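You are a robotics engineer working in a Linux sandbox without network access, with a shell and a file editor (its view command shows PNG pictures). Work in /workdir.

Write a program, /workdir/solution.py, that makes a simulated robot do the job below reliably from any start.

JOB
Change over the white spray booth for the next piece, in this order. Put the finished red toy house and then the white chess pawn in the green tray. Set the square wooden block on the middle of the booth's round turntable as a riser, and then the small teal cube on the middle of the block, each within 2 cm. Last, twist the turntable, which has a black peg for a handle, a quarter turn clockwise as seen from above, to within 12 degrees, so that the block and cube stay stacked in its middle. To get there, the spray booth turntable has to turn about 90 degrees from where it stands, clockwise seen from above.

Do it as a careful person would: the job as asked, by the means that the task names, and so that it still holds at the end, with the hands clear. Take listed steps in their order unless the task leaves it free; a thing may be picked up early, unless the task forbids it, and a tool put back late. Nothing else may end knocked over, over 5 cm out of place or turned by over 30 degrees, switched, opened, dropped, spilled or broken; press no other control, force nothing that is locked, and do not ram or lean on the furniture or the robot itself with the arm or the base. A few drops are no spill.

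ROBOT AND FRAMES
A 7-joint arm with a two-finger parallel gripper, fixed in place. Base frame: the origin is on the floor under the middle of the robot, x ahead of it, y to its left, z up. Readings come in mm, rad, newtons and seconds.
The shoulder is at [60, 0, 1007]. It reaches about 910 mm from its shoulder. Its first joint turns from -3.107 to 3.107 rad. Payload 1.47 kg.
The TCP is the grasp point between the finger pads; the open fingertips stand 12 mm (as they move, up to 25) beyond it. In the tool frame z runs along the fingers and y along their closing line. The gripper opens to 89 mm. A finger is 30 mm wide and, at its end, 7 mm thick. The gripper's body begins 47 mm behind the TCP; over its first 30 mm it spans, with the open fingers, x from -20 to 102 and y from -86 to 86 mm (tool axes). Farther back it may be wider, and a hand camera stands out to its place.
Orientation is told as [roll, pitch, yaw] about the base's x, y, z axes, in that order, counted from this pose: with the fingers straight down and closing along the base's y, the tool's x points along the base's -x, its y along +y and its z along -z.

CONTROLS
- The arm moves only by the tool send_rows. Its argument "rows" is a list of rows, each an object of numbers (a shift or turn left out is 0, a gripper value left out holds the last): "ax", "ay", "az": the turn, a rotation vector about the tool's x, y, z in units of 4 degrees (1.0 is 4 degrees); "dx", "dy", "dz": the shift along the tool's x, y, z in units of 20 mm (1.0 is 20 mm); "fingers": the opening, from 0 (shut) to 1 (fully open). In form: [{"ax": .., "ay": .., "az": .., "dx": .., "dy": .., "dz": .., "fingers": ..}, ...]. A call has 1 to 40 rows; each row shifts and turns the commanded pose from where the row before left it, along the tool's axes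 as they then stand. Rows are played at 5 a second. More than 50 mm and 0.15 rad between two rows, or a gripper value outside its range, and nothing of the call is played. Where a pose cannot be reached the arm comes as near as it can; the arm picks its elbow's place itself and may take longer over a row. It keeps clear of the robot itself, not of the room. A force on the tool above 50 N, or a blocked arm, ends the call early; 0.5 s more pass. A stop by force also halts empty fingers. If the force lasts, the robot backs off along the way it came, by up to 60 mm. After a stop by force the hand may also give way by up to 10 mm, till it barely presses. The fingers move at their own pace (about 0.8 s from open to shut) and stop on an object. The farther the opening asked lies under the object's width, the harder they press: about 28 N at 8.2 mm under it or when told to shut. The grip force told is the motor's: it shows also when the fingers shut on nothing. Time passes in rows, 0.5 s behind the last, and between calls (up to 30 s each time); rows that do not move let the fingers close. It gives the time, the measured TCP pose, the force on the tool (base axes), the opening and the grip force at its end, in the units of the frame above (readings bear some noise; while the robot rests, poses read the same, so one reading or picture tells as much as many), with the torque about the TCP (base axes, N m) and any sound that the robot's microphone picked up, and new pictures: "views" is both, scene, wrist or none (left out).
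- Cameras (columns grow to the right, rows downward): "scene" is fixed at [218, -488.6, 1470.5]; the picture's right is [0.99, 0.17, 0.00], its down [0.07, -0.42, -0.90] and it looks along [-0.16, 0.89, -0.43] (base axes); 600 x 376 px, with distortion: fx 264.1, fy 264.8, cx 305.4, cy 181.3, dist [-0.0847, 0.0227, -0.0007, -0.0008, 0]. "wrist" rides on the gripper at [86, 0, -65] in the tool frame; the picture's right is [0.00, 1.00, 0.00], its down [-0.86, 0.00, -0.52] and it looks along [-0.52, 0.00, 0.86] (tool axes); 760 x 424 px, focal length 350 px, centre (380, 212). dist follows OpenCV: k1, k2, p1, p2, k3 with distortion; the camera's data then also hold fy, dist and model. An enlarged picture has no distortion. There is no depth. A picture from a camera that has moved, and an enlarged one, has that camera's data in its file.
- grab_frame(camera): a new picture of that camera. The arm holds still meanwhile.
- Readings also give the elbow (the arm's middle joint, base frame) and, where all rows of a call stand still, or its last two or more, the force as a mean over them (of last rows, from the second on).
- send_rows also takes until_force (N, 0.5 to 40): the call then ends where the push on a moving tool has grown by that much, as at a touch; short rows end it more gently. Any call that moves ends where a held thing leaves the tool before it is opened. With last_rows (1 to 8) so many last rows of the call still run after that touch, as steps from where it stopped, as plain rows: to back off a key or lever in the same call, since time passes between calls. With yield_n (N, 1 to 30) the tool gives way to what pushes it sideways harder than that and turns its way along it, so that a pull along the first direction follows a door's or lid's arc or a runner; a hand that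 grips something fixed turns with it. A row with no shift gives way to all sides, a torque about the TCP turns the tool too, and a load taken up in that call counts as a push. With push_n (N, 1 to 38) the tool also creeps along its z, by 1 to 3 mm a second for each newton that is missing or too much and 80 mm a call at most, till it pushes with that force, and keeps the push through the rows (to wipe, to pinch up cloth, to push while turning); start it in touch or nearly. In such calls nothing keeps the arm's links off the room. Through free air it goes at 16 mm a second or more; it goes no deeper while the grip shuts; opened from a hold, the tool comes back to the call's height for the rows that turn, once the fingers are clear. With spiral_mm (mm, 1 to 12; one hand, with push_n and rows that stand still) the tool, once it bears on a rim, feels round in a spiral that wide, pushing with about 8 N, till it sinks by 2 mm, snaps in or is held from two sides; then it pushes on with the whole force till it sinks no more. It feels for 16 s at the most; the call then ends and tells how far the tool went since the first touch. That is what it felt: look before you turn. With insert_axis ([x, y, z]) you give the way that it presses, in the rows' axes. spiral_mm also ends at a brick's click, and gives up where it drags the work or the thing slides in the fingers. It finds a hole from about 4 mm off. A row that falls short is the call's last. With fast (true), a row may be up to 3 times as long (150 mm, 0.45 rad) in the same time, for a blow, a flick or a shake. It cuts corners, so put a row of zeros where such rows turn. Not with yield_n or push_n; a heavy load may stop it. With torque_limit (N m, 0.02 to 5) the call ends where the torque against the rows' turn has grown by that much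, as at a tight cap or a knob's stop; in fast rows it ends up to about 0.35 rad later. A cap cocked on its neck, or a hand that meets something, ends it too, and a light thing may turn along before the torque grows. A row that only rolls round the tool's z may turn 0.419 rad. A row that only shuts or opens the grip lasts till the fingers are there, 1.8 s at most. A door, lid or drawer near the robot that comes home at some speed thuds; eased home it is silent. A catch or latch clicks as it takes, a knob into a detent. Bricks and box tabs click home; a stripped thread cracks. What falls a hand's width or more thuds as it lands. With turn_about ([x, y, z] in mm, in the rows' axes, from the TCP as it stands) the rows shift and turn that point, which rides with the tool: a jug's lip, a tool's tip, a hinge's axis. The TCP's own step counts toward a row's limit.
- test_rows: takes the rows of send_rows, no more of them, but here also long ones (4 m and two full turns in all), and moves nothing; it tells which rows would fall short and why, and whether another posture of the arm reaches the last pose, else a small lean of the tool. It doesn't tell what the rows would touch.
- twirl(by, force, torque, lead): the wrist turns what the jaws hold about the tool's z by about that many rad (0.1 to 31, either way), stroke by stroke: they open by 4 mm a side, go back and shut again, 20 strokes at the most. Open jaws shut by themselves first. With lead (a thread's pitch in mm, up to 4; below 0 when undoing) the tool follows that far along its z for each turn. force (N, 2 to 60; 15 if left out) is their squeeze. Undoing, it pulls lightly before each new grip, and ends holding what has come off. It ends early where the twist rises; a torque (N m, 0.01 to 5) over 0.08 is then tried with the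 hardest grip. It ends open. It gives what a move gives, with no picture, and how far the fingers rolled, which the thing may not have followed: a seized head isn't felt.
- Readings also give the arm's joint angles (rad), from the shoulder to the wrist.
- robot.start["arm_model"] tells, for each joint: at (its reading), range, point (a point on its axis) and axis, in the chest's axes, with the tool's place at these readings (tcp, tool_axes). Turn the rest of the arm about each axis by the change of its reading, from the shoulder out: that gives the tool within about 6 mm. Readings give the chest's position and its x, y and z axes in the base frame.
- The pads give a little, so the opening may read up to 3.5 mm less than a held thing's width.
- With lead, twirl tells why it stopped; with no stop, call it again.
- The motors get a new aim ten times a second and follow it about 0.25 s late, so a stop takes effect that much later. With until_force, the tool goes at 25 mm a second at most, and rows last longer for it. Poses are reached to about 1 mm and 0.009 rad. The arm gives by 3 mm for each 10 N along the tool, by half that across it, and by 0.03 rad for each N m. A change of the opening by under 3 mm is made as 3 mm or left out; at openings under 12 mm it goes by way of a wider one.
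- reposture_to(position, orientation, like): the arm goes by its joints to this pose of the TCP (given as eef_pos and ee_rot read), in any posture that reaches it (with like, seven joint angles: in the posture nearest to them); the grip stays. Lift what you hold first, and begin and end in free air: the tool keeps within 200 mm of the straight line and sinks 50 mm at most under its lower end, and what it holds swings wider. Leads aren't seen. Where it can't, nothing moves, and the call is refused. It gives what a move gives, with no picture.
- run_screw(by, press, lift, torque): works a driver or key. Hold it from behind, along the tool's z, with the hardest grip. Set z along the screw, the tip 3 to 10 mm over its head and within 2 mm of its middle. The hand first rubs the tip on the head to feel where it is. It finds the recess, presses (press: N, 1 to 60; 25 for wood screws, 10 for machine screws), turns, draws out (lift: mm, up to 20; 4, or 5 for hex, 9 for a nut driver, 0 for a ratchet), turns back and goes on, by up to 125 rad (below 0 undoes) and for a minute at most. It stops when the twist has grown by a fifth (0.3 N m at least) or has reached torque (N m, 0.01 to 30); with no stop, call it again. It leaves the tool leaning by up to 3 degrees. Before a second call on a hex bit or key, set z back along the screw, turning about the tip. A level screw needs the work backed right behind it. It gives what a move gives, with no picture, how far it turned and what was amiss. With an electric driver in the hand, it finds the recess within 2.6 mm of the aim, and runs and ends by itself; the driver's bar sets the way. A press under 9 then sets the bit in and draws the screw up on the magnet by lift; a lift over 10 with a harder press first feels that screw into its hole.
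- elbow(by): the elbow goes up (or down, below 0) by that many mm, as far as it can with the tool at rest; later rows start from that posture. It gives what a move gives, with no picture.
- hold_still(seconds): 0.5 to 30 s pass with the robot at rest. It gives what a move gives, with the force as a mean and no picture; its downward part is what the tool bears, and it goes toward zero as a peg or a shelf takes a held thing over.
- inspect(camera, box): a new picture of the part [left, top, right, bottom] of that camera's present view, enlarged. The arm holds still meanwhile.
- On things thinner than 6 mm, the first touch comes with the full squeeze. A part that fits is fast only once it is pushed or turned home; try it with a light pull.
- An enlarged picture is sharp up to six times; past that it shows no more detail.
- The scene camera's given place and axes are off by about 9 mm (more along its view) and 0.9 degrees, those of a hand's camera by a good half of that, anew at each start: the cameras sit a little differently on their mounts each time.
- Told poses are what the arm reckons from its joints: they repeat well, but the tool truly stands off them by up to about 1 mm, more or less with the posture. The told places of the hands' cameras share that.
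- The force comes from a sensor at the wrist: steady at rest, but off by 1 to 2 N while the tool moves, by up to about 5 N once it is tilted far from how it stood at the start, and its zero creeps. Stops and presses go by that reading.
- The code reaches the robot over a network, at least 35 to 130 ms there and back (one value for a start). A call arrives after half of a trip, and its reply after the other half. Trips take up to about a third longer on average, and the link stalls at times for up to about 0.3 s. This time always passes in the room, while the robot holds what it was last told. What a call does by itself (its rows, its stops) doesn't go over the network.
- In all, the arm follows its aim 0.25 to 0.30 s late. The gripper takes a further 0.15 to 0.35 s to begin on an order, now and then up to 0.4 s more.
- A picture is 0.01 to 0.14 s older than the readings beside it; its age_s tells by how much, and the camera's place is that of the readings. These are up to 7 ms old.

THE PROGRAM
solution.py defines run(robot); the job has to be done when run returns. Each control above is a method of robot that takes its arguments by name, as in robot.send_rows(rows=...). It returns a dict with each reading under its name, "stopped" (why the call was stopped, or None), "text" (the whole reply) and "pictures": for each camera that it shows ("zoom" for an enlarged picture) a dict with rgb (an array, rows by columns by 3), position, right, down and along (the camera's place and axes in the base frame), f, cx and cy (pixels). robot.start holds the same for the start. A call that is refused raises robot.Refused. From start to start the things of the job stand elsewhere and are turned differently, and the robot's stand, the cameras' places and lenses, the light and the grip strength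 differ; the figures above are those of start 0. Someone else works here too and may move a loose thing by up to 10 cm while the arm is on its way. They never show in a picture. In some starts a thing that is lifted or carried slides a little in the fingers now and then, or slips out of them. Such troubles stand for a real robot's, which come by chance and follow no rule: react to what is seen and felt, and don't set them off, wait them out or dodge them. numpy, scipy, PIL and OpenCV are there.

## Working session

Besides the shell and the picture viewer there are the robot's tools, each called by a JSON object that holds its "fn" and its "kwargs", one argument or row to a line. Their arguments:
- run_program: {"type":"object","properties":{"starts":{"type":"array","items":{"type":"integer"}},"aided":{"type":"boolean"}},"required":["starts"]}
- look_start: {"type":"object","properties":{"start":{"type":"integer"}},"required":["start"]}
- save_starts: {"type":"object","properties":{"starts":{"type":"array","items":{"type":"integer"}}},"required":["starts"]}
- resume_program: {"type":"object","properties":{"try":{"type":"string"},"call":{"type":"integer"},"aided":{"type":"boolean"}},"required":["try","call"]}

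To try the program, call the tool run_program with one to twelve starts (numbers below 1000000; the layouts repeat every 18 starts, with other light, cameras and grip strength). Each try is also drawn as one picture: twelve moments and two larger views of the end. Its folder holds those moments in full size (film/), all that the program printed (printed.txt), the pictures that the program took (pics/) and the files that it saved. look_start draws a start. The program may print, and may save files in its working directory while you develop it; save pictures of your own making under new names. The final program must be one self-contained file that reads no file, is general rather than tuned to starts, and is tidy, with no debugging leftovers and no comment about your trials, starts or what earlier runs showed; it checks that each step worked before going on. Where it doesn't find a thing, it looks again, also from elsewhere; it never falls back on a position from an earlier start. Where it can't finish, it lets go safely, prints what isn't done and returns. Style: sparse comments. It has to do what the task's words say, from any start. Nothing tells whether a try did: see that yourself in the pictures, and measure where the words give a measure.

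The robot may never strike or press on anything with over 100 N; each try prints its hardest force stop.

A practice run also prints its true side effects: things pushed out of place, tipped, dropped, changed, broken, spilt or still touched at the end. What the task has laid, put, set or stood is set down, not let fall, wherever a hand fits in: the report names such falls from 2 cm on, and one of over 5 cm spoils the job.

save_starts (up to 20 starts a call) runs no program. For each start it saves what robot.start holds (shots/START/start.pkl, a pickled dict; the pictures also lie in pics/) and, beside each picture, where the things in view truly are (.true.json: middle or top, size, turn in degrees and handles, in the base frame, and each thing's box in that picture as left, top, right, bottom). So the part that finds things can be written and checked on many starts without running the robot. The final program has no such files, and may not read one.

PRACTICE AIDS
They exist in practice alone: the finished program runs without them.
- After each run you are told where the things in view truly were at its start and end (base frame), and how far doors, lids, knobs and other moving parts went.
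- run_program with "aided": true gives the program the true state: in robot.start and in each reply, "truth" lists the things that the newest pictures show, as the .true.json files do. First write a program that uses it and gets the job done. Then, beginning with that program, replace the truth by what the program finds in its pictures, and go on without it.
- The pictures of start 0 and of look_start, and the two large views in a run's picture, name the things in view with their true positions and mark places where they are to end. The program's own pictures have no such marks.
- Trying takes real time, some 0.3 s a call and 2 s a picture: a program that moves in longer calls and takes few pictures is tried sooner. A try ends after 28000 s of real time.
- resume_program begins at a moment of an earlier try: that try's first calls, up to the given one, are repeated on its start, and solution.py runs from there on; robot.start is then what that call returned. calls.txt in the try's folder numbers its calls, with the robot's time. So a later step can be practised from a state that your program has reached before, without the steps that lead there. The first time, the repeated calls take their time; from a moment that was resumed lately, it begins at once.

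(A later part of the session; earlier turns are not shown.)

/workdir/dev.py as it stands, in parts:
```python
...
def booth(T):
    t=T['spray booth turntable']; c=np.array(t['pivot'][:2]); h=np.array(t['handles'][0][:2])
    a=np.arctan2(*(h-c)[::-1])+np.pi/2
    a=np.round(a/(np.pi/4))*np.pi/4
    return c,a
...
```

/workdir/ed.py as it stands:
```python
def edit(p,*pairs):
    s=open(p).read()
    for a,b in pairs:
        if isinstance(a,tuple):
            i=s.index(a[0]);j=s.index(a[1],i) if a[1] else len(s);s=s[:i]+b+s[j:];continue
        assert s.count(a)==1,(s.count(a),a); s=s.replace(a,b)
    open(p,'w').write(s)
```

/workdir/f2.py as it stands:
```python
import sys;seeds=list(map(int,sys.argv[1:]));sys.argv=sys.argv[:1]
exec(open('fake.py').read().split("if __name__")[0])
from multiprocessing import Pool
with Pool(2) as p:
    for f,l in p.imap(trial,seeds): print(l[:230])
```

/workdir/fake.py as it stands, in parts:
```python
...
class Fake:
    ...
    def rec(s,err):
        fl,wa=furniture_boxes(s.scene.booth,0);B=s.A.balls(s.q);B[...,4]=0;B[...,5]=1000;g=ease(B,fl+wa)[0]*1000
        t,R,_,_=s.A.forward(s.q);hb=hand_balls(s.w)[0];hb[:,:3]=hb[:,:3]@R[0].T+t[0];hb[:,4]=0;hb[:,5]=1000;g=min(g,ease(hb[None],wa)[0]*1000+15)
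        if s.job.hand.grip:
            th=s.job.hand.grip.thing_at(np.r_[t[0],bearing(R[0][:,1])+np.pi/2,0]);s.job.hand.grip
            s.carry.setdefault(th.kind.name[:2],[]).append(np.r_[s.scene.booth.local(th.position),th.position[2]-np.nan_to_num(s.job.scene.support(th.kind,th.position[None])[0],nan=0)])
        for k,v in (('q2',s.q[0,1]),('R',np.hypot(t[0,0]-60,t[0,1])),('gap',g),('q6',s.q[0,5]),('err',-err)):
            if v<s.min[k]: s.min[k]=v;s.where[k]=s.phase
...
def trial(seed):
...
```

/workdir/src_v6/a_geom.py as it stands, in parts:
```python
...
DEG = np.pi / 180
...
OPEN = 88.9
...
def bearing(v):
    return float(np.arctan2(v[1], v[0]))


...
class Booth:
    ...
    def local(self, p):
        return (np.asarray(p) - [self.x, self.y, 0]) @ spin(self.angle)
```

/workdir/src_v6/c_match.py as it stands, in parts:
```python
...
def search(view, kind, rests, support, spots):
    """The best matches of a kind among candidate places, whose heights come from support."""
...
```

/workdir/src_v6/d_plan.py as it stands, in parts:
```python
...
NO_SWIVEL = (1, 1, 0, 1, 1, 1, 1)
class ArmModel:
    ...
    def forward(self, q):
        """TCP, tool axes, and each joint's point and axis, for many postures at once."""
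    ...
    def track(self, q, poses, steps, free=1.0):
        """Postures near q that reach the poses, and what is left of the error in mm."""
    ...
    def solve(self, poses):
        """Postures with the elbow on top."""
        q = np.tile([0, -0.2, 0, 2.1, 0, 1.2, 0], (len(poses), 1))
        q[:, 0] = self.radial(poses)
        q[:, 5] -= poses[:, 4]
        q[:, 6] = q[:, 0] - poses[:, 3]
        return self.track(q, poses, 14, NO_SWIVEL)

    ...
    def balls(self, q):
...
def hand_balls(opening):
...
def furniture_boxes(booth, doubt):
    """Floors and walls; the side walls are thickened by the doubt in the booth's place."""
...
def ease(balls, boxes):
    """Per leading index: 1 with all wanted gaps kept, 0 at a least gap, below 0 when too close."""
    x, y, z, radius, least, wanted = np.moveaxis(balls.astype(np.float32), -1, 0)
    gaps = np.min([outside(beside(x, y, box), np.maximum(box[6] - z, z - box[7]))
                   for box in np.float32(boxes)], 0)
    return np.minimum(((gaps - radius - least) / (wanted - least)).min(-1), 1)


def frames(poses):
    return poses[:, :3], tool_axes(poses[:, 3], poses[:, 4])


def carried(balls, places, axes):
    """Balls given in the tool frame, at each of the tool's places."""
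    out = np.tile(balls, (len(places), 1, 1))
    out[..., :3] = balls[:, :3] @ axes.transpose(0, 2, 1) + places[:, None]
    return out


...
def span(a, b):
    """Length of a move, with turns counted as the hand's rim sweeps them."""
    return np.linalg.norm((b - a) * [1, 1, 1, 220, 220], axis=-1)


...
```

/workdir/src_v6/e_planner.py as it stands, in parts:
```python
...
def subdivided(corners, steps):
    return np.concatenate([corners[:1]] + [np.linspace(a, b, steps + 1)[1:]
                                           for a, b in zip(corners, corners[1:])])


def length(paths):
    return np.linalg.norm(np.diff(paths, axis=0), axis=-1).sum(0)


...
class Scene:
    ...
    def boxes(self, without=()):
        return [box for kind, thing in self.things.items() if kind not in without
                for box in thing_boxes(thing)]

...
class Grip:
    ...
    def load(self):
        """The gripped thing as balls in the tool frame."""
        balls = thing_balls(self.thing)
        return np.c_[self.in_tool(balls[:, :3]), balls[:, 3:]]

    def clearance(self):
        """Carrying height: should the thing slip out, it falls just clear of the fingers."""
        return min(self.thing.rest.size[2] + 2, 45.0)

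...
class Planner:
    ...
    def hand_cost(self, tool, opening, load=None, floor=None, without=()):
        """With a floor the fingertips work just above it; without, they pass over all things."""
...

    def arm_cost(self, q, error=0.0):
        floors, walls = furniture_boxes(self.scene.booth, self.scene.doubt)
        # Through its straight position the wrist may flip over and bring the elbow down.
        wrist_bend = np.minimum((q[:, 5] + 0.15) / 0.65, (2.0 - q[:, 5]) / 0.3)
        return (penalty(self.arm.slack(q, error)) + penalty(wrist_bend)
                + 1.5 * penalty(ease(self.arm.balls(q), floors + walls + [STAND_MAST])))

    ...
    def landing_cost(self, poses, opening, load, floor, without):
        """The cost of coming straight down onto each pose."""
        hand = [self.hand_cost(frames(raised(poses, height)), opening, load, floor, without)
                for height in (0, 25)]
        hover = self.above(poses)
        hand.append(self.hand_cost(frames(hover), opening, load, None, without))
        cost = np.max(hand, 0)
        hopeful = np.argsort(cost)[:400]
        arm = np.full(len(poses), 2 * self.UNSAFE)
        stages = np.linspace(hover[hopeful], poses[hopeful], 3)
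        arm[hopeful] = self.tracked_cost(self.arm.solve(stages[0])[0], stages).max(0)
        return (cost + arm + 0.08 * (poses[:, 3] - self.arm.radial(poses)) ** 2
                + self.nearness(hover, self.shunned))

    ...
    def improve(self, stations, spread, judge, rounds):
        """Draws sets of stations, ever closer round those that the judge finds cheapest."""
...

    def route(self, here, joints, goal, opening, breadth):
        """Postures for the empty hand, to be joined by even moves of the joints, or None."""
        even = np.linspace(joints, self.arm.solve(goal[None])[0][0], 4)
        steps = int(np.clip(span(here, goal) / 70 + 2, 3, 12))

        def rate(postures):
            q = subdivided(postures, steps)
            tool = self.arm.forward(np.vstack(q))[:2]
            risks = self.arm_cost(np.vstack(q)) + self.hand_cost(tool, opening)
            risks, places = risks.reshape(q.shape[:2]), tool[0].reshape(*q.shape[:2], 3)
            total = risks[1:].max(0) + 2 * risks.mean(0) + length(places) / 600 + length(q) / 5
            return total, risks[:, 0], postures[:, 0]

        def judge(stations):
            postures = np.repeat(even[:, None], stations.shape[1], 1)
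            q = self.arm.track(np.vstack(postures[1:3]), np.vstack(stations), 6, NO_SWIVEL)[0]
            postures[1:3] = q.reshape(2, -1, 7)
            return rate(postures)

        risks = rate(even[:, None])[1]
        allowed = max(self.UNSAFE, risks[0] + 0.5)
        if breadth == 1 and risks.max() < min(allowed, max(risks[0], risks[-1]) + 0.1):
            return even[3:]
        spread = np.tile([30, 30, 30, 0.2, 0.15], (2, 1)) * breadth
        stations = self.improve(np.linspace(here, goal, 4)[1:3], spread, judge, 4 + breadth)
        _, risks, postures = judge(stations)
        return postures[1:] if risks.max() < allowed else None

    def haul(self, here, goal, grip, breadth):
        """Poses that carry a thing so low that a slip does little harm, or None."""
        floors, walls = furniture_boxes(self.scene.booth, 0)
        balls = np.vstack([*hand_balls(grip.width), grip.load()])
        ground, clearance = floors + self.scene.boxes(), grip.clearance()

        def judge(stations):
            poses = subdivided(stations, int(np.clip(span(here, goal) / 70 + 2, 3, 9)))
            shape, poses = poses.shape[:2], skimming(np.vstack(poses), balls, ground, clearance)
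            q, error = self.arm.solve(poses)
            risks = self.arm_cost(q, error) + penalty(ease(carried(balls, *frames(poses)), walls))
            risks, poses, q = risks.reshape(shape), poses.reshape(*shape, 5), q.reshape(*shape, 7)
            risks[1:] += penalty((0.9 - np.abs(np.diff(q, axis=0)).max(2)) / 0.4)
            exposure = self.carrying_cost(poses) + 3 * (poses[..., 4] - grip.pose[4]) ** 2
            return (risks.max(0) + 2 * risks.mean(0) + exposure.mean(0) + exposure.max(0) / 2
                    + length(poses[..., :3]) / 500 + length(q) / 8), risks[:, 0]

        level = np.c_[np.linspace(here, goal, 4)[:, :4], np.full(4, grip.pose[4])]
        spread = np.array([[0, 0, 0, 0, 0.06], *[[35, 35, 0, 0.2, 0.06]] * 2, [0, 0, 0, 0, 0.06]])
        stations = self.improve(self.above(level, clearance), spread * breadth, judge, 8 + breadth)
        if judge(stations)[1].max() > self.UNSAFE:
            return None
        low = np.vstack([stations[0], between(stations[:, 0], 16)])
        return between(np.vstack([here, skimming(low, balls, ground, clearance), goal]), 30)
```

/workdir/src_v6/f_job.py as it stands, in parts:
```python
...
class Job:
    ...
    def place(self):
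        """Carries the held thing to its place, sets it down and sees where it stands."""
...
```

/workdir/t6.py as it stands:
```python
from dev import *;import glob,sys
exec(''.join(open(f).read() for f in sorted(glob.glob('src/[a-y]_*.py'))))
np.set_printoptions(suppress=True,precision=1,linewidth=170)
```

View /workdir/runs/052_start403/film.png

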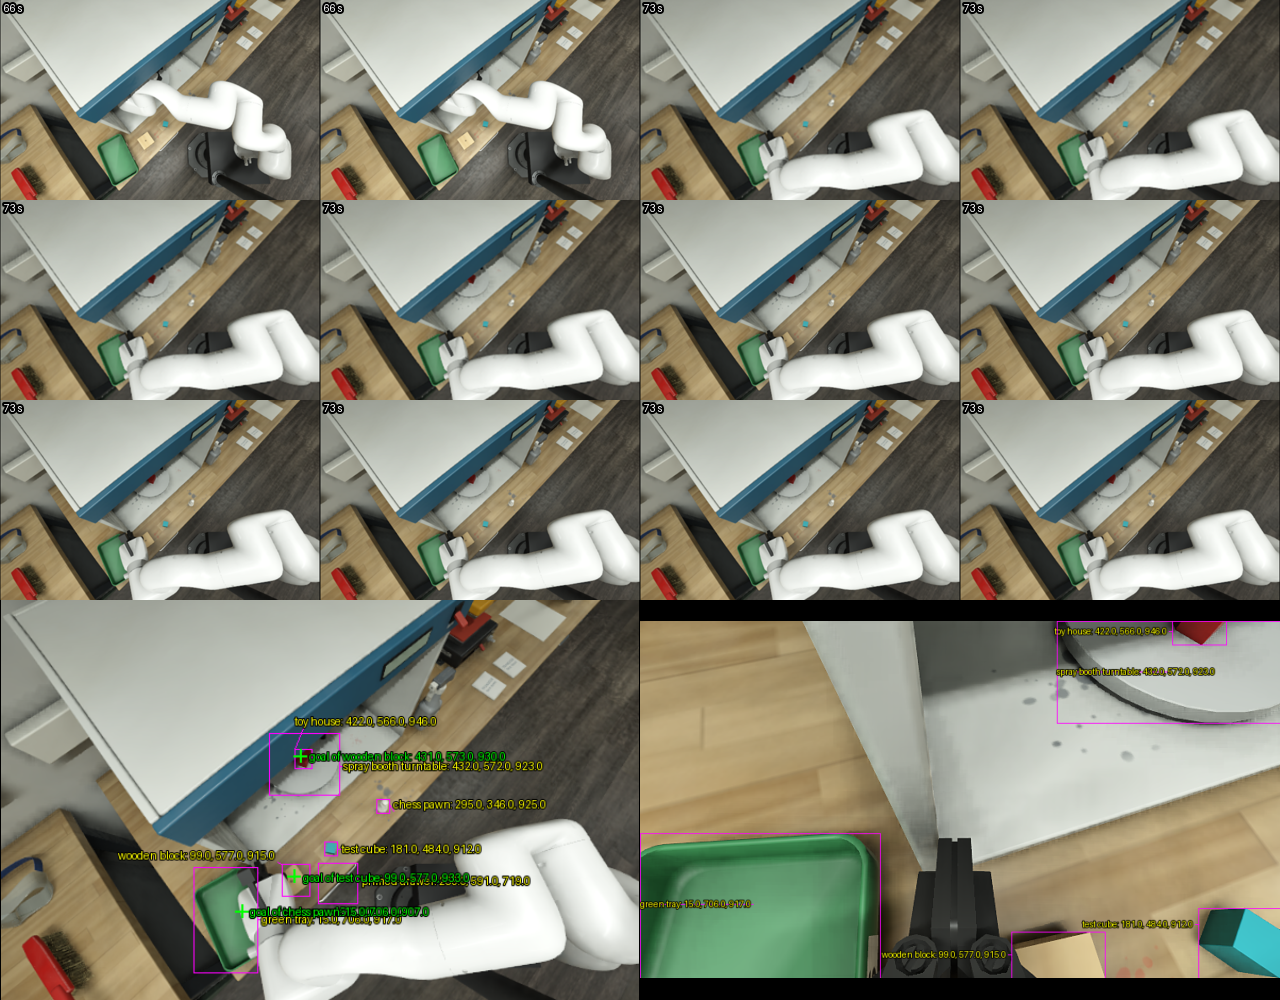

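```bash
cd /workdir && cat fake.py
```

```text
# kinematic stand-in for planner stress tests
exec(open('/workdir/t6.py').read())
import time,collections
NM={'toy house':HOUSE,'chess pawn':PAWN,'wooden block':BLOCK,'test cube':CUBE,'green tray':TRAY}
LAY={}
def layout(s):
    T={}
    for k in range(s%18,72,18): T.update(load(k)[1])
    return T
class Fake:
    class Refused(Exception): pass
    def __init__(s,start,scene):
        s.start=start;s.A=ArmModel(start);s.q=np.array([start['joint angles']]);s.w=OPEN;s.scene=scene;s.min=dict(q2=9,R=999,gap=999,q6=9,err=0,elb=0);s.rowsn=0;s.hops=0;s.refused=0;s.where={};s.carry={}
    def reply(s,stopped=None):
        t,R,P,_=s.A.forward(s.q)
        return {'eef_pos':t[0],'ee_rot':Rotation.from_matrix(R[0]@FINGERS_DOWN).as_euler('xyz'),'joint angles':s.q[0],'gripper_width':s.w,'stopped':stopped,'text':'every row is in reach'}
    def rec(s,err):
        fl,wa=furniture_boxes(s.scene.booth,0);B=s.A.balls(s.q);B[...,4]=0;B[...,5]=1000;g=ease(B,fl+wa)[0]*1000
        t,R,_,_=s.A.forward(s.q);hb=hand_balls(s.w)[0];hb[:,:3]=hb[:,:3]@R[0].T+t[0];hb[:,4]=0;hb[:,5]=1000;g=min(g,ease(hb[None],wa)[0]*1000+15)
        if s.job.hand.grip:
            th=s.job.hand.grip.thing_at(np.r_[t[0],bearing(R[0][:,1])+np.pi/2,0]);s.job.hand.grip
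            s.carry.setdefault(th.kind.name[:2],[]).append(np.r_[s.scene.booth.local(th.position),th.position[2]-np.nan_to_num(s.job.scene.support(th.kind,th.position[None])[0],nan=0)])
        for k,v in (('q2',s.q[0,1]),('R',np.hypot(t[0,0]-60,t[0,1])),('gap',g),('q6',s.q[0,5]),('err',-err)):
            if v<s.min[k]: s.min[k]=v;s.where[k]=s.phase
    def play(s,rows,rec=True):
        t,R,_,_=s.A.forward(s.q);p,R=t[0],R[0];worst=0
        for r in rows:
            if 'fingers' in r: s.w=r['fingers']*OPEN or s.gw;continue
            p=p+R@[r['dx'],r['dy'],r['dz']]*20;R=R@Rotation.from_rotvec(np.array([r['ax'],r['ay'],r['az']])*4*DEG).as_matrix()
            assert np.linalg.norm([r['dx'],r['dy'],r['dz']])<2.5 and np.linalg.norm([r['ax'],r['ay'],r['az']])*4*DEG<.15
            keep=tool_axes;globals()['tool_axes']=lambda *a:R[None]
            s.q,e=s.A.track(s.q,np.r_[p,0,0][None],4);globals()['tool_axes']=keep;s.q=np.clip(s.q,s.A.range[:,0],s.A.range[:,1]);worst=max(worst,e[0])
            if rec: s.rec(e[0]);s.rowsn+=1
        return worst
    def send_rows(s,rows,until_force=None):
        if until_force==4: s.play(rows[:len(rows)*16//30]);return s.reply('touch')
        s.play(rows);return s.reply()
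    def reposture_to(s,position,orientation,like):
        Q=np.linspace(s.q[0],like,12);B=s.A.balls(Q)[:,4:7];P=s.A.forward(Q)[0]
        if np.hypot(B[...,0]+120,B[...,1]-170).min()<90 or P[:,2].min()<min(P[0,2],P[-1,2])-50: s.refused+=1;raise s.Refused('no way')
        for q in Q[1:]: s.q=q[None];s.rec(0)
        s.hops+=1
        return s.reply()
    def hold_still(s,seconds): return s.reply()
def trial(seed):
    rng=np.random.default_rng(seed);s=seed%72;d,_=load(s);T=layout(s);c,a=booth(T);sc=Scene(Booth(*c,a));sc.doubt=0
    sc.things[TABLE]=Thing(TABLE,TABLE.rests[0],np.r_[c,920.]);sc.things[PEG]=Thing(PEG,PEG.rests[0],sc.booth.base(0,-90,930.))
    for n,k in NM.items(): t=T[n];sc.things[k]=Thing(k,k.rests[0],np.array([*t['centre'][:2],t['foot_top_z'][0]],float),t['yaw']*DEG)
    moved=''
    if seed>=18:
        k=[HOUSE,PAWN,BLOCK,CUBE,TRAY][rng.integers(5)];t=sc.things[k]
        for _ in range(200):
            n=Thing(k,t.rest,t.position+spin(rng.uniform(0,7))[:,0]*rng.uniform(30,100),rng.uniform(0,7) if k is not TRAY else t.yaw+rng.normal()*.2)
            P=np.vstack(n.parts());z=sc.support(TRAY if k is TRAY else k,P if k is not TRAY else n.position[None]+cuboid((-40,40),(-40,40),[0]))
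            B=thing_balls(n);B[:,4]=3;B[:,5]=4
            if np.all(np.abs(z-t.position[2])<1) and ease(B[None],[b for b in sc.boxes([k])+furniture_boxes(sc.booth,0)[1]+furniture_boxes(sc.booth,0)[0] if b[7]>t.position[2]+1])[0]>0 and not (k is TRAY and any(n.covers(o.position,-45) for o in sc.things.values() if o is not t)):
                sc.things[k]=n;moved=f"{k.name}{sc.booth.local(n.position)[:2].round()}";break
    F=Fake(d,sc);J=Job(F);F.job=J;F.phase='survey';log=[];truth=dict(sc.things)
    def observe(least=0):
        if J.lost>={TABLE}: J.scene.things.update(truth);J.scene.booth=sc.booth;J.scene.doubt=0;J.lost.clear()
        J.lost.clear();J.seen=set(J.scene.things);J.checked|=J.seen
    J.observe=observe
    take=J.take
    def mytake(kind,choose):
        F.phase='take '+kind.name
        def ch(t):
            g=choose(t)
            if g: F.gw=g.width;ch.g=g
            return g
        try: r=take(kind,ch)
        except Setback as e: log.append(f"[{kind.name}: {e}]");raise
        log.append(f"{kind.name[0:2]} h{(r.pose[3]-F.A.radial(r.pose))/DEG:.0f}t{r.pose[4]/DEG:.0f} {r.cost:.1f}");F.phase='after '+kind.name;return r
    J.take=mytake
    place=J.place
    def myplace():
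        try: place()
        except Setback as e: log.append(f"[place: {e}]");raise
    J.place=myplace
    t0=time.process_time();ok='ok'
    try: J.work()
    except Failed as e: ok='FAIL '+str(e)
    m=F.min
    flag=ok!='ok' or m['gap']<15 or m['q6']<0 or m['err']<-3 or any('[' in l for l in log) or F.refused or J.planner.shunned
    return flag,f"{seed} {ok} {moved} gap {m['gap']:.0f}@{F.where.get('gap')} q6 {m['q6']:.2f}@{F.where.get('q6')} q2 {m['q2']:.2f} R {m['R']:.0f} err {-m['err']:.0f} rows {F.rowsn} hops {F.hops} ref {F.refused} shun {len(J.planner.shunned)} {time.process_time()-t0:.0f}s | "+' | '.join(log[:9])
if __name__=='__main__':
    from multiprocessing import Pool
    with Pool(2) as p:
        n=0
        for flag,l in p.imap(trial,range(int(sys.argv[1]),int(sys.argv[2]))):
            n+=bool(flag)
            if flag or len(sys.argv)>3: print(l,flush=True)
    print('flagged',n)
```

```bash
cd /workdir && python3 - <<'EOF'
from ed import edit
edit('fake.py',
 ("    def play(s,rows,rec=True):","""    def dense(s,q0,q1,n,hop=False):
        Q=np.linspace(q0,q1,n);tool=s.A.forward(Q)[:2];fl,wa=furniture_boxes(s.scene.booth,0);body,tips=hand_balls(s.w);g=s.job.hand.grip
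        if g: tips=np.vstack([tips,g.load()])
        def gap(b,boxes):
            b=b.copy();b[...,4]=0;b[...,5]=1000;return ease(b,boxes).min()*1000
        out=dict(tw=gap(carried(tips,*tool),wa),bw=gap(carried(body,*tool),wa),aw=gap(s.A.balls(Q),wa+fl))
        if hop and s.job.scene and s.job.scene.things: out['ht']=gap(carried(np.vstack([tips,body]),*tool),s.job.scene.boxes()+fl)
        for k,v in out.items():
            if v<s.min.get(k,999): s.min[k]=v;s.where[k]=s.phase+('/hop' if hop else '/rows')
    def play(s,rows,rec=True):"""),
 ("            keep=tool_axes;","            q0=s.q[0].copy();keep=tool_axes;"),
 ("            if rec: s.rec(e[0]);","            if rec: s.dense(q0,s.q[0],7);s.rec(e[0]);"),
 ("        for q in Q[1:]: s.q=q[None];s.rec(0)\n","        s.dense(Q[0],Q[-1],80,True)\n        for q in Q[1:]: s.q=q[None];s.rec(0)\n"),
 ("    return flag,f\"{seed} {ok} {moved} gap","    return flag,f\"{seed} {ok} \"+' '.join(f\"{k} {m[k]:.0f}@{F.where[k]}\".replace('after ','+').replace('take ','>') for k in ('tw','bw','aw','ht'))+f\" {moved} gap"))
EOF
export OMP_NUM_THREADS=1 OPENBLAS_NUM_THREADS=1; sed -i 's/^import time,collections/import time,collections;cv2.setNumThreads(0)/' fake.py; time timeout 560 python3 f2.py $(seq 0 35) | cut -c1-140
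```

```text
0 ok tw 26@+house/rows bw 16@+pawn/rows aw 23@>peg/rows ht 17@>peg/hop  gap 23@take peg q6 0.17@after peg q2 -0.96 R 284 err 0 rows 419 hops
1 ok tw 16@+house/rows bw 6@+house/rows aw 17@>peg/rows ht 34@>peg/hop  gap 17@take peg q6 0.17@take house q2 -0.31 R 366 err 0 rows 410 hop
2 ok tw 20@+house/rows bw 14@+house/rows aw 23@>peg/rows ht 19@>cube/hop  gap 23@take peg q6 0.23@after peg q2 -0.46 R 355 err 0 rows 413 ho
3 ok tw 16@+house/rows bw 3@>pawn/hop aw 17@>house/rows ht 27@>peg/hop  gap 17@take house q6 0.26@take peg q2 -0.36 R 356 err 0 rows 413 hop
4 ok tw 30@+house/rows bw 10@+pawn/rows aw 20@+house/rows ht 31@>block/hop  gap 20@after house q6 0.20@after peg q2 -0.91 R 290 err 0 rows 4
5 ok tw 16@+house/rows bw 5@>pawn/hop aw 18@+cube/rows ht 7@+cube/hop  gap 18@after cube q6 0.21@after peg q2 -0.64 R 334 err 0 rows 403 hop
6 ok tw 17@+house/rows bw 12@>pawn/hop aw 23@>peg/rows ht 30@+block/hop  gap 23@take peg q6 0.20@after peg q2 -0.99 R 292 err 0 rows 414 hop
7 ok tw 32@>block/hop bw 0@>pawn/hop aw 17@>house/rows ht 17@>cube/hop  gap 17@take house q6 0.23@after peg q2 -0.51 R 338 err 0 rows 418 ho
8 ok tw 19@+house/rows bw 6@+house/rows aw 23@>peg/rows ht 19@>house/hop  gap 21@after house q6 0.16@take house q2 -0.66 R 388 err 0 rows 41
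9 ok tw 7@>pawn/hop bw 8@>pawn/hop aw 23@>peg/rows ht 29@>cube/hop  gap 23@take peg q6 0.17@take block q2 -0.51 R 395 err 0 rows 420 hops 19
10 ok tw 9@+house/rows bw 10@+house/rows aw 23@>peg/rows ht 16@+cube/hop  gap 23@take peg q6 0.19@take pawn q2 -0.72 R 333 err 0 rows 425 ho
11 ok tw 27@+house/rows bw 9@>pawn/hop aw 23@>peg/rows ht 31@>pawn/hop  gap 23@take peg q6 0.17@after house q2 -0.32 R 447 err 0 rows 408 ho
12 ok tw 19@>pawn/hop bw 13@+house/rows aw 23@>peg/rows ht 26@>house/hop  gap 23@take peg q6 0.22@after peg q2 -0.66 R 371 err 0 rows 416 ho
13 ok tw 17@+pawn/rows bw 14@>pawn/rows aw 17@>house/rows ht 27@>cube/hop  gap 17@take house q6 0.20@after peg q2 -0.52 R 367 err 0 rows 422
14 ok tw 12@+house/rows bw 9@survey/hop aw 23@>peg/rows ht 34@>peg/hop  gap 23@take peg q6 0.20@after peg q2 -0.58 R 329 err 0 rows 398 hops
15 ok tw 17@>pawn/hop bw 8@>pawn/hop aw 17@>peg/rows ht 27@+cube/hop  gap 17@take peg q6 0.16@after peg q2 -0.96 R 278 err 0 rows 428 hops 2
16 ok tw 23@>block/hop bw 13@+house/rows aw 17@>peg/rows ht 17@>cube/hop  gap 17@take peg q6 0.21@after peg q2 -0.68 R 340 err 0 rows 432 ho
17 ok tw 19@>pawn/hop bw 10@+house/rows aw 23@>peg/rows ht 34@>peg/hop  gap 23@take peg q6 0.22@after peg q2 -0.39 R 385 err 0 rows 394 hops
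18 ok tw 11@+house/rows bw 9@survey/hop aw 16@survey/hop ht 25@>house/hop tray[-31. 410.] gap 23@take peg q6 0.16@after peg q2 -0.86 R 237 e
19 ok tw 10@+block/rows bw 7@+house/rows aw 23@>peg/rows ht 34@>peg/hop block[-258.  343.] gap 22@after house q6 0.14@take pawn q2 -0.36 R 3
20 ok tw 7@+house/rows bw 7@>block/hop aw 15@+pawn/rows ht 19@>cube/hop tray[-68. 389.] gap 15@after pawn q6 0.23@after peg q2 -0.28 R 431 e
21 ok tw 16@>block/hop bw -0@>block/hop aw 17@>house/rows ht 27@>peg/hop pawn[-170.  -88.] gap 17@take house q6 0.26@take peg q2 -0.09 R 425
22 ok tw 8@>cube/hop bw 7@+pawn/rows aw 20@+house/rows ht 30@>block/hop cube[-208.  226.] gap 20@after house q6 0.20@after peg q2 -0.79 R 33
23 ok tw 9@+pawn/rows bw 6@>pawn/hop aw 18@+cube/rows ht 27@+cube/hop house[-58.  29.] gap 18@after cube q6 0.17@after cube q2 -0.43 R 337 e
24 ok tw 10@+pawn/rows bw 9@>pawn/rows aw 23@>peg/rows ht 25@+block/hop pawn[-191. -244.] gap 23@take peg q6 0.20@after peg q2 -0.60 R 325 e
25 ok tw 28@+house/rows bw 8@>pawn/hop aw 17@>house/rows ht 15@>cube/hop block[-200.  206.] gap 17@take house q6 0.23@after peg q2 -0.51 R 3
26 ok tw 35@+house/rows bw 13@+house/rows aw 23@>peg/rows ht 27@+cube/hop tray[-205.  413.] gap 23@take peg q6 0.16@take house q2 -0.66 R 36
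27 ok tw 14@>pawn/hop bw 8@>block/hop aw 20@>house/rows ht 29@>cube/hop house[-60.  46.] gap 20@take house q6 0.17@take block q2 -0.53 R 407
28 ok tw 7@+house/rows bw 8@+house/rows aw 11@survey/hop ht 26@+block/hop cube[-223.   36.] gap 23@take peg q6 0.12@take pawn q2 -0.78 R 315
29 ok tw 9@+house/rows bw 10@+house/rows aw 23@>peg/rows ht 35@>house/hop tray[-162.  413.] gap 23@take peg q6 0.20@take pawn q2 -0.57 R 296
30 ok tw 17@>block/hop bw 12@>block/hop aw 23@>peg/rows ht 21@>house/hop house[ 14. -23.] gap 23@take peg q6 0.22@after peg q2 -0.80 R 333 e
31 ok tw 15@+pawn/rows bw 14@>pawn/rows aw 17@>house/rows ht 26@+block/hop block[-258.  178.] gap 17@take house q6 0.20@after peg q2 -0.50 R
32 ok tw 30@+house/rows bw 15@+house/rows aw 23@>peg/rows ht 34@>peg/hop tray[-213.  412.] gap 23@take peg q6 0.20@after peg q2 -0.58 R 378 
33 ok tw 22@>block/hop bw 11@>block/hop aw 19@>house/rows ht 25@>peg/hop tray[-173.  383.] gap 19@take house q6 0.17@after peg q2 -0.95 R 27
34 ok tw 17@+house/rows bw 11@+house/rows aw 17@>peg/rows ht 27@+cube/hop house[-18. -16.] gap 17@take peg q6 0.21@after peg q2 -0.54 R 347 
35 ok tw 18@+house/rows bw 13@+house/rows aw 23@>peg/rows ht 33@>house/hop house[  4. -19.] gap 23@take peg q6 0.22@after peg q2 -0.53 R 397
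real	2m20.569s
user	4m31.875s
sys	0m4.218s
```

```bash
cd /workdir && python3 - <<'EOF'
from ed import edit
edit('src/e_planner.py',
 (("    def route(self","    def haul(self"),'''    def berth_cost(self, tool, balls):
        """A moving hand gives the booth's walls more room than one that works in place."""
        balls = np.c_[balls[:, :4], np.tile([0, 55], (len(balls), 1))]
        walls = furniture_boxes(self.scene.booth, self.scene.doubt)[1]
        return 4 * (1 - ease(carried(balls, *tool), walls)) ** 2

    def route(self, here, joints, goal, opening, breadth):
        """Postures for the empty hand, to be joined by even moves of the joints, or None."""
        even = np.linspace(joints, self.arm.solve(goal[None])[0][0], 4)
        coarse, balls = int(np.clip(span(here, goal) / 70 + 2, 3, 12)), np.vstack(hand_balls(opening))

        def rate(postures, steps):
            q = subdivided(postures, steps)
            tool, shape = self.arm.forward(np.vstack(q))[:2], q.shape[:2]
            risks = (self.arm_cost(np.vstack(q)) + self.hand_cost(tool, opening)).reshape(shape)
            berth = self.berth_cost(tool, balls).reshape(shape)
            total = (risks[1:].max(0) + berth.max(0) + 2 * (risks + berth).mean(0)
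                     + length(tool[0].reshape(*shape, 3)) / 600 + length(q) / 5)
            return total, risks[:, 0], berth[:, 0], postures[:, 0]

        def judge(stations, steps=coarse):
            postures = np.repeat(even[:, None], stations.shape[1], 1)
            q = self.arm.track(np.vstack(postures[1:3]), np.vstack(stations), 6, NO_SWIVEL)[0]
            postures[1:3] = q.reshape(2, -1, 7)
            return rate(postures, steps)

        _, risks, berth, _ = rate(even[:, None], 5 * coarse)
        allowed = max(self.UNSAFE, risks[0] + 0.5)
        worst_at_ends = all(cost.max() < cost[[0, -1]].max() + 0.1 for cost in (risks, berth))
        if breadth == 1 and worst_at_ends and risks.max() < allowed:
            return even[3:]
        spread = np.tile([30, 30, 30, 0.2, 0.15], (2, 1)) * breadth
        stations = self.improve(np.linspace(here, goal, 4)[1:3], spread, judge, 4 + breadth)
        _, risks, _, postures = judge(stations, 5 * coarse)
        return postures[1:] if risks.max() < allowed else None

'''),
 ("""        ground, clearance = floors + self.scene.boxes(), grip.clearance()

        def judge(stations):
            poses = subdivided(stations, int(np.clip(span(here, goal) / 70 + 2, 3, 9)))
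""","""        ground, clearance = floors + self.scene.boxes(), grip.clearance()
        coarse = int(np.clip(span(here, goal) / 70 + 2, 3, 9))

        def judge(stations, steps=coarse):
            poses = subdivided(stations, steps)
"""),
 ("""            risks, poses, q = risks.reshape(shape), poses""","""            berth = self.berth_cost(frames(poses), balls).reshape(shape)
            risks, poses, q = risks.reshape(shape), poses"""),
 ("""            return (risks.max(0) + 2 * risks.mean(0) + exposure.mean(0) + exposure.max(0) / 2
                    + length(poses[..., :3]) / 500 + length(q) / 8), risks[:, 0]
""","""            return (risks.max(0) + berth.max(0) + exposure.max(0) / 2
                    + (2 * risks + 2 * berth + exposure).mean(0)
                    + length(poses[..., :3]) / 500 + length(q) / 8), risks[:, 0]
"""),
 ("""        if judge(stations)[1].max() > self.UNSAFE:
""","""        if max(judge(stations, steps)[1].max() for steps in (coarse, 5 * coarse)) > self.UNSAFE:
"""))
EOF
awk 'length>100' src/*.py
cat > f3.py <<'EOF'
import sys;seeds=list(map(int,sys.argv[1:]));sys.argv=sys.argv[:1]
exec(open('fake.py').read().split("if __name__")[0])
from multiprocessing import Pool
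import re
L=[]
with Pool(2) as p:
    for f,l in p.imap(trial,seeds):
        v=[float(re.search(k+r' (-?\d+)',l).group(1)) for k in ('tw','bw','aw','ht','hops','rows')];L.append(v)
        if ' ok ' not in l or '[' in l.split('|',1)[-1] or 'ref 0 shun 0' not in l or min(v[:2])<14 or v[2]<10 or v[3]<10: print(l[:260],flush=True)
print('tw bw aw ht hops rows');print(np.percentile(L,[0,10,50,90],axis=0))
EOF
export OMP_NUM_THREADS=1 OPENBLAS_NUM_THREADS=1; time timeout 560 python3 f3.py $(seq 0 53)
```

```text
        coarse, balls = int(np.clip(span(here, goal) / 70 + 2, 3, 12)), np.vstack(hand_balls(opening))
1 ok tw 31@+house/rows bw 7@>pawn/hop aw 17@>peg/rows ht 34@>peg/hop  gap 17@take peg q6 0.15@take pawn q2 -0.37 R 365 err 0 rows 423 hops 18 ref 0 shun 0 7s | ho h-6t35 0.3 | pa h47t35 0.1 | bl h-41t40 0.1 | cu h42t45 0.2 | pe h14t35 0.3 | pe h11t30 0.1
3 ok tw 32@>pawn/hop bw 3@>pawn/hop aw 17@>house/rows ht 27@>peg/hop  gap 17@take house q6 0.26@take peg q2 -0.36 R 356 err 0 rows 419 hops 14 ref 0 shun 0 7s | ho h8t30 0.2 | pa h9t25 0.0 | bl h-24t35 0.1 | cu h70t45 0.2 | pe h7t35 0.3 | pe h19t35 0.1
5 ok tw 33@>pawn/hop bw 5@>pawn/hop aw 18@+cube/rows ht 7@+cube/hop  gap 18@after cube q6 0.21@after peg q2 -0.72 R 294 err 0 rows 410 hops 23 ref 0 shun 0 7s | ho h37t35 0.1 | pa h-37t40 0.1 | bl h44t40 0.1 | cu h-37t50 0.2 | pe h21t35 0.3 | pe h17t35 0.1
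6 ok tw 18@>pawn/hop bw 13@>pawn/hop aw 23@>peg/rows ht 30@+block/hop  gap 23@take peg q6 0.20@after peg q2 -1.02 R 278 err 0 rows 417 hops 22 ref 0 shun 0 7s | ho h52t40 0.2 | pa h-32t25 0.0 | bl h-33t40 0.1 | cu h79t45 0.3 | pe h29t35 0.3 | pe h42t35 0.3
7 ok tw 35@>pawn/hop bw 0@>pawn/hop aw 17@>house/rows ht 21@>cube/hop  gap 17@take house q6 0.23@after peg q2 -0.52 R 317 err 0 rows 426 hops 19 ref 0 shun 0 8s | ho h-18t30 0.1 | pa h15t25 0.0 | bl h42t40 0.1 | cu h-87t45 0.3 | pe h26t35 0.2 | pe h23t35 0.1
10 ok tw 14@+house/rows bw 5@>pawn/hop aw 23@>peg/rows ht 17@+cube/hop  gap 20@take pawn q6 0.20@take pawn q2 -0.86 R 330 err 0 rows 429 hops 28 ref 0 shun 0 8s | ho h-19t35 0.1 | pa h41t40 0.1 | bl h-33t35 0.1 | cu h-81t45 0.3 | pe h26t35 0.1 | pe h26t35 0.0
13 ok tw 23@>block/hop bw 14@>pawn/rows aw 17@>house/rows ht 27@+cube/hop  gap 17@take house q6 0.20@after peg q2 -0.52 R 351 err 0 rows 422 hops 21 ref 0 shun 1 9s | ho h-21t30 0.1 | [pawn: the way was not free] | pa h-47t45 0.2 | bl h18t35 0.2 | cu h-86t50 0
14 ok tw 19@>block/hop bw 9@survey/hop aw 23@>peg/rows ht 34@>peg/hop  gap 23@take peg q6 0.20@after peg q2 -0.70 R 292 err 0 rows 403 hops 19 ref 0 shun 0 8s | ho h45t40 0.1 | pa h-14t15 0.0 | bl h68t35 0.1 | cu h42t45 0.2 | pe h24t35 0.2 | pe h38t35 0.1
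15 ok tw 4@>pawn/hop bw 5@>pawn/hop aw 17@>peg/rows ht 27@+cube/hop  gap 17@take peg q6 0.16@after peg q2 -1.08 R 278 err 0 rows 435 hops 29 ref 0 shun 0 9s | ho h22t30 0.0 | pa h32t35 0.1 | bl h59t35 0.1 | cu h-72t45 0.2 | pe h39t35 0.2 | pe h39t30 0.1
18 ok tw 24@+pawn/rows bw 9@survey/hop aw 16@survey/hop ht 25@>house/hop tray[-31. 410.] gap 23@take peg q6 0.16@after peg q2 -0.90 R 229 err 0 rows 433 hops 22 ref 0 shun 0 9s | ho h-9t35 0.3 | pa h-28t35 0.0 | bl h35t35 0.1 | cu h86t45 0.3 | pe h39t35 0.2 | 
19 ok tw 27@+house/rows bw 7@>pawn/hop aw 23@>peg/rows ht 30@+block/hop block[-258.  343.] gap 23@take peg q6 0.15@take pawn q2 -0.50 R 334 err 0 rows 418 hops 15 ref 0 shun 0 7s | ho h-6t35 0.3 | pa h47t35 0.1 | bl h-69t35 0.1 | cu h42t45 0.2 | pe h14t35 0.3 
20 ok tw 29@>pawn/hop bw 7@>block/hop aw 15@+pawn/rows ht 17@>cube/hop tray[-68. 389.] gap 15@after pawn q6 0.23@after peg q2 -0.45 R 412 err 0 rows 419 hops 19 ref 0 shun 0 8s | ho h-22t40 0.2 | pa h-39t45 0.1 | bl h-22t35 0.1 | cu h-24t50 0.3 | pe h26t35 0.2
21 ok tw 16@>block/hop bw -0@>block/hop aw 17@>house/rows ht 27@>peg/hop pawn[-170.  -88.] gap 17@take house q6 0.26@take peg q2 -0.39 R 404 err 0 rows 415 hops 17 ref 0 shun 0 8s | ho h8t30 0.2 | pa h-71t40 0.2 | bl h-24t35 0.1 | cu h70t45 0.2 | pe h7t35 0.3 
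22 ok tw 14@>cube/hop bw 13@>cube/hop aw 21@>house/hop ht 16@>cube/hop cube[-208.  226.] gap 21@take house q6 0.20@after peg q2 -1.01 R 283 err 0 rows 434 hops 21 ref 0 shun 0 9s | ho h-28t35 0.7 | pa h-30t30 0.0 | bl h40t40 0.1 | cu h90t50 0.4 | pe h25t35 0.2
23 ok tw 33@>pawn/hop bw 6@>pawn/hop aw 18@+cube/rows ht 16@+cube/hop house[-58.  29.] gap 18@after cube q6 0.21@after peg q2 -0.60 R 315 err 0 rows 408 hops 24 ref 0 shun 0 8s | ho h16t35 0.1 | pa h-37t40 0.1 | bl h44t40 0.1 | cu h-37t50 0.2 | pe h21t35 0.4 |
24 ok tw 10@+pawn/rows bw 9@>pawn/rows aw 23@>peg/rows ht 27@>cube/hop pawn[-191. -244.] gap 23@take peg q6 0.20@after peg q2 -0.73 R 325 err 0 rows 407 hops 20 ref 0 shun 0 8s | ho h52t40 0.2 | pa h-43t50 0.3 | bl h-33t35 0.1 | cu h79t45 0.3 | pe h29t35 0.2 |
25 ok tw 36@+block/rows bw 6@>pawn/hop aw 17@>house/rows ht 22@>cube/hop block[-200.  206.] gap 17@take house q6 0.23@after peg q2 -0.51 R 374 err 0 rows 431 hops 19 ref 0 shun 0 8s | ho h-18t30 0.1 | pa h15t25 0.0 | bl h-24t35 0.1 | cu h-87t45 0.3 | pe h26t35
27 ok tw 7@+house/rows bw 4@+house/rows aw 20@>house/rows ht 29@>pawn/hop house[-60.  46.] gap 20@after house q6 0.03@after house q2 -0.64 R 375 err 0 rows 419 hops 19 ref 0 shun 0 8s | ho h5t30 0.1 | pa h-27t20 0.0 | bl h14t35 0.3 | cu h93t45 0.3 | pe h36t35 
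28 ok tw 14@+house/rows bw 7@>pawn/hop aw 11@survey/hop ht 30@>pawn/hop cube[-223.   36.] gap 22@take pawn q6 0.16@after peg q2 -0.83 R 321 err 0 rows 411 hops 23 ref 0 shun 0 7s | ho h-19t35 0.1 | pa h41t40 0.1 | bl h-33t35 0.1 | cu h83t45 0.3 | pe h41t35 0.2
30 ok tw 17@>block/hop bw 12@>block/hop aw 23@>peg/rows ht 21@>house/hop house[ 14. -23.] gap 23@take peg q6 0.22@after peg q2 -0.81 R 332 err 0 rows 422 hops 19 ref 0 shun 0 8s | ho h47t35 0.3 | pa h-2t25 0.0 | bl h83t40 0.2 | cu h25t50 0.3 | pe h25t35 0.2 | 
31 ok tw 23@>block/hop bw 14@>pawn/rows aw 17@>house/rows ht 25@>cube/hop block[-258.  178.] gap 17@take house q6 0.20@after peg q2 -0.50 R 401 err 0 rows 424 hops 23 ref 0 shun 1 9s | ho h-21t30 0.1 | [pawn: the way was not free] | pa h-47t45 0.2 | bl h-24t35
33 ok tw 40@>block/hop bw 11@>block/hop aw 19@>house/rows ht 25@>peg/hop tray[-173.  383.] gap 19@take house q6 0.17@after peg q2 -1.13 R 278 err 0 rows 433 hops 29 ref 0 shun 0 8s | ho h22t30 0.0 | pa h16t25 0.0 | bl h59t35 0.1 | cu h-72t45 0.2 | pe h39t35 0.
36 ok tw 25@>block/hop bw 9@>block/hop aw 23@>peg/rows ht 26@>house/hop pawn[-226.  147.] gap 23@take peg q6 0.19@take house q2 -1.00 R 284 err 0 rows 414 hops 26 ref 0 shun 0 8s | ho h-9t35 0.3 | pa h45t40 0.1 | bl h35t35 0.1 | cu h86t45 0.3 | pe h24t35 0.4 |
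41 ok tw 32@>block/hop bw 4@>pawn/hop aw 18@+cube/rows ht 29@>cube/hop cube[-271.   53.] gap 18@after cube q6 0.21@after peg q2 -0.75 R 268 err 0 rows 405 hops 19 ref 0 shun 0 8s | ho h37t35 0.1 | pa h-6t20 0.0 | bl h44t40 0.1 | cu h73t50 0.3 | pe h21t35 0.2 |
43 ok tw 29@+block/rows bw 9@>pawn/hop aw 17@>house/rows ht 22@>cube/hop block[-204.  223.] gap 17@take house q6 0.19@after block q2 -0.51 R 397 err 0 rows 428 hops 22 ref 0 shun 0 8s | ho h-18t30 0.1 | pa h15t25 0.0 | bl h-17t35 0.2 | cu h-87t45 0.3 | pe h11t
47 FAIL no room to take the house tw 108@survey/hop bw 55@survey/hop aw 63@>house/hop ht 99@survey/hop house[ 12. -63.] gap 63@take house q6 0.44@survey q2 -0.55 R 334 err 0 rows 0 hops 17 ref 0 shun 0 4s | [house: no room to take the house] | [house: no room 
50 ok tw 21@>block/hop bw 10@>pawn/hop aw 23@>peg/rows ht 35@>peg/hop cube[-226.   81.] gap 23@take peg q6 0.20@after peg q2 -0.72 R 362 err 0 rows 400 hops 20 ref 0 shun 0 7s | ho h45t40 0.1 | pa h-14t20 0.0 | bl h68t40 0.2 | cu h66t45 0.2 | pe h24t35 0.2 | p
tw bw aw ht hops rows
[[  4.    0.   11.    7.   14.    0. ]
 [ 14.6   5.   17.   17.   17.  404.3]
 [ 32.   15.   23.   26.   20.  419.5]
 [ 49.1  35.7  23.   34.   24.  433. ]]
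real	3m44.110s
user	7m11.381s
sys	0m6.251s
```

```bash
cd /workdir && cat > t37.py <<'EOF'
import sys;seeds=list(map(int,sys.argv[1:]));sys.argv=sys.argv[:1]
src=open('fake.py').read().split("if __name__")[0]
src=src.replace("        for k,v in out.items():\n","""        if min(out['bw'],out['tw'])<12:
            B=carried(np.vstack([body,tips]),*tool);B[...,4]=0;B[...,5]=1000;G=np.array([[ease(B[:,j:j+1],[w]) for j in range(B.shape[1])] for w in wa]);w,j,i=np.unravel_index(G.argmin(),G.shape)
            print(s.phase,hop,'sample',i,'of',n,'wall',w,'ball',j,'gap',round(G.min()*1000),'w',s.w,s.scene.booth.local(tool[0][i]).round(),round((bearing(tool[1][i][:,1])+np.pi/2-s.scene.booth.angle)/DEG)%360,round(np.arccos(-tool[1][i][2,2])/DEG))
        for k,v in out.items():\n""")
exec(src)
for s in seeds: print(s);trial(s)
EOF
export OMP_NUM_THREADS=1 OPENBLAS_NUM_THREADS=1; python3 t37.py 3 7 13 14 15 21 24 27
```

```text
3
take pawn True sample 0 of 80 wall 0 ball 12 gap 3 w 88.9 [-179.  368.  998.] 33 30
7
after house False sample 0 of 7 wall 0 ball 12 gap 10 w 54.0 [-167.  375.  935.] 34 30
after house False sample 0 of 7 wall 0 ball 12 gap 10 w 54.0 [-167.  375.  944.] 34 30
after house False sample 6 of 7 wall 0 ball 12 gap 10 w 54.0 [-167.  375.  962.] 34 30
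after house False sample 0 of 7 wall 0 ball 12 gap 10 w 54.0 [-167.  375.  962.] 34 30
after house False sample 0 of 7 wall 0 ball 12 gap 10 w 54.0 [-167.  375.  971.] 34 30
after house False sample 6 of 7 wall 0 ball 12 gap 10 w 54.0 [-167.  375.  988.] 34 30
after house False sample 0 of 7 wall 0 ball 12 gap 10 w 54.0 [-167.  375.  988.] 34 30
take pawn True sample 0 of 80 wall 0 ball 12 gap 0 w 88.9 [-167.  375.  997.] 34 30
13
14<string>:34: RuntimeWarning: invalid value encountered in arccos
Traceback (most recent call last):
  File "/workdir/t37.py", line 8, in <module>
    for s in seeds: print(s);trial(s)
                             ~~~~~^^^
  File "<string>", line 93, in trial
  File "<string>", line 1488, in work
  File "<string>", line 1269, in survey
  File "<string>", line 1232, in look_at
  File "<string>", line 1130, in go
  File "<string>", line 1070, in hop
  File "<string>", line 53, in reposture_to
  File "<string>", line 34, in dense
ValueError: cannot convert float NaN to integer
```

```bash
cd /workdir && python3 - <<'EOF'
from ed import edit
edit('src/e_planner.py',
 ("""        coarse, balls = int(np.clip(span(here, goal) / 70 + 2, 3, 12)), np.vstack(hand_balls(opening))
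""","""        coarse = int(np.clip(span(here, goal) / 70 + 2, 3, 12))
"""),
 ("            berth = self.berth_cost(tool, balls).reshape(shape)\n","            berth = self.berth_cost(tool, np.vstack(hand_balls(opening))).reshape(shape)\n"),
 ("""        hand.append(self.hand_cost(frames(hover), opening, load, None, without))
        cost = np.max(hand, 0)
""","""        hand.append(self.hand_cost(frames(hover), OPEN, load, None, without))
        cost = np.max(hand, 0) + self.berth_cost(frames(hover), np.vstack(hand_balls(OPEN))) / 4
"""))
s=open('src/e_planner.py').read()
a=s.index("    def berth_cost");b=s.index("    def route(")
blk=s[a:b];s=s[:a]+s[b:]
s=s.replace("    def arm_cost(",blk+"    def arm_cost(")
open('src/e_planner.py','w').write(s)
EOF
awk 'length>100' src/*.py; sed -i 's/np.arccos(-tool\[1\]\[i\]\[2,2\])/np.arccos(min(1,-tool[1][i][2,2]))/' t37.py
export OMP_NUM_THREADS=1 OPENBLAS_NUM_THREADS=1; time timeout 560 python3 f3.py $(seq 0 53) | cut -c1-200
```

```text
5 ok tw 37@>block/hop bw 15@survey/hop aw 18@+cube/rows ht 7@+cube/hop  gap 18@after cube q6 0.21@after peg q2 -0.72 R 294 err 0 rows 418 hops 22 ref 0 shun 0 9s | ho h37t35 0.1 | pa h-37t40 0.1 | bl 
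9 ok tw 25@>block/hop bw 7@>block/hop aw 23@>peg/rows ht 23@>peg/hop  gap 22@take block q6 0.17@take block q2 -0.44 R 380 err 0 rows 423 hops 19 ref 0 shun 0 8s | ho h-17t35 0.1 | pa h-28t30 0.0 | bl 
10 ok tw 12@>pawn/hop bw 13@+house/rows aw 23@>peg/rows ht 17@+cube/hop  gap 23@take peg q6 0.01@take pawn q2 -0.82 R 330 err 0 rows 434 hops 28 ref 0 shun 0 9s | ho h-19t35 0.1 | pa h41t35 0.1 | bl h
14 ok tw 35@>block/hop bw 9@survey/hop aw 17@>peg/rows ht 33@>pawn/hop  gap 17@take peg q6 0.22@after peg q2 -0.62 R 292 err 0 rows 405 hops 24 ref 0 shun 0 8s | ho h45t40 0.1 | pa h-14t25 0.0 | bl h6
18 ok tw 24@+pawn/rows bw 9@survey/hop aw 16@survey/hop ht 25@>house/hop tray[-31. 410.] gap 23@take peg q6 0.19@take house q2 -0.90 R 229 err 0 rows 432 hops 24 ref 0 shun 0 10s | ho h-9t35 0.3 | pa 
20 ok tw 30@>block/hop bw 7@>block/hop aw 15@+pawn/rows ht 17@>cube/hop tray[-68. 389.] gap 15@after pawn q6 0.26@after peg q2 -0.45 R 412 err 0 rows 423 hops 17 ref 0 shun 0 9s | ho h-22t40 0.2 | pa 
24 ok tw 10@+pawn/rows bw 17@+pawn/rows aw 23@>peg/rows ht 27@>cube/hop pawn[-191. -244.] gap 23@take peg q6 0.18@after house q2 -0.54 R 325 err 0 rows 417 hops 24 ref 0 shun 0 8s | ho h52t40 0.2 | pa
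27 ok tw 7@+house/rows bw 4@+house/rows aw 20@>house/rows ht 23@>peg/hop house[-60.  46.] gap 20@after house q6 0.03@after house q2 -0.79 R 380 err 0 rows 419 hops 18 ref 0 shun 0 9s | ho h5t30 0.1 | 
28 ok tw 12@>pawn/hop bw 9@survey/hop aw 11@survey/hop ht 22@>pawn/hop cube[-223.   36.] gap 23@take peg q6 0.01@take pawn q2 -0.82 R 321 err 0 rows 415 hops 25 ref 0 shun 0 8s | ho h-19t35 0.1 | pa h
47 FAIL no room to take the house tw 108@survey/hop bw 55@survey/hop aw 63@>house/hop ht 99@survey/hop house[ 12. -63.] gap 63@take house q6 0.44@survey q2 -0.55 R 334 err 0 rows 0 hops 17 ref 0 shun 
tw bw aw ht hops rows
[[  7.    4.   11.    7.   15.    0. ]
 [ 20.3  10.2  17.   17.   16.3 407.9]
 [ 37.   35.   19.   24.   20.5 422. ]
 [ 52.7  46.7  23.   34.   26.4 432.7]]
real	4m5.392s
user	7m52.763s
sys	0m6.057s
```

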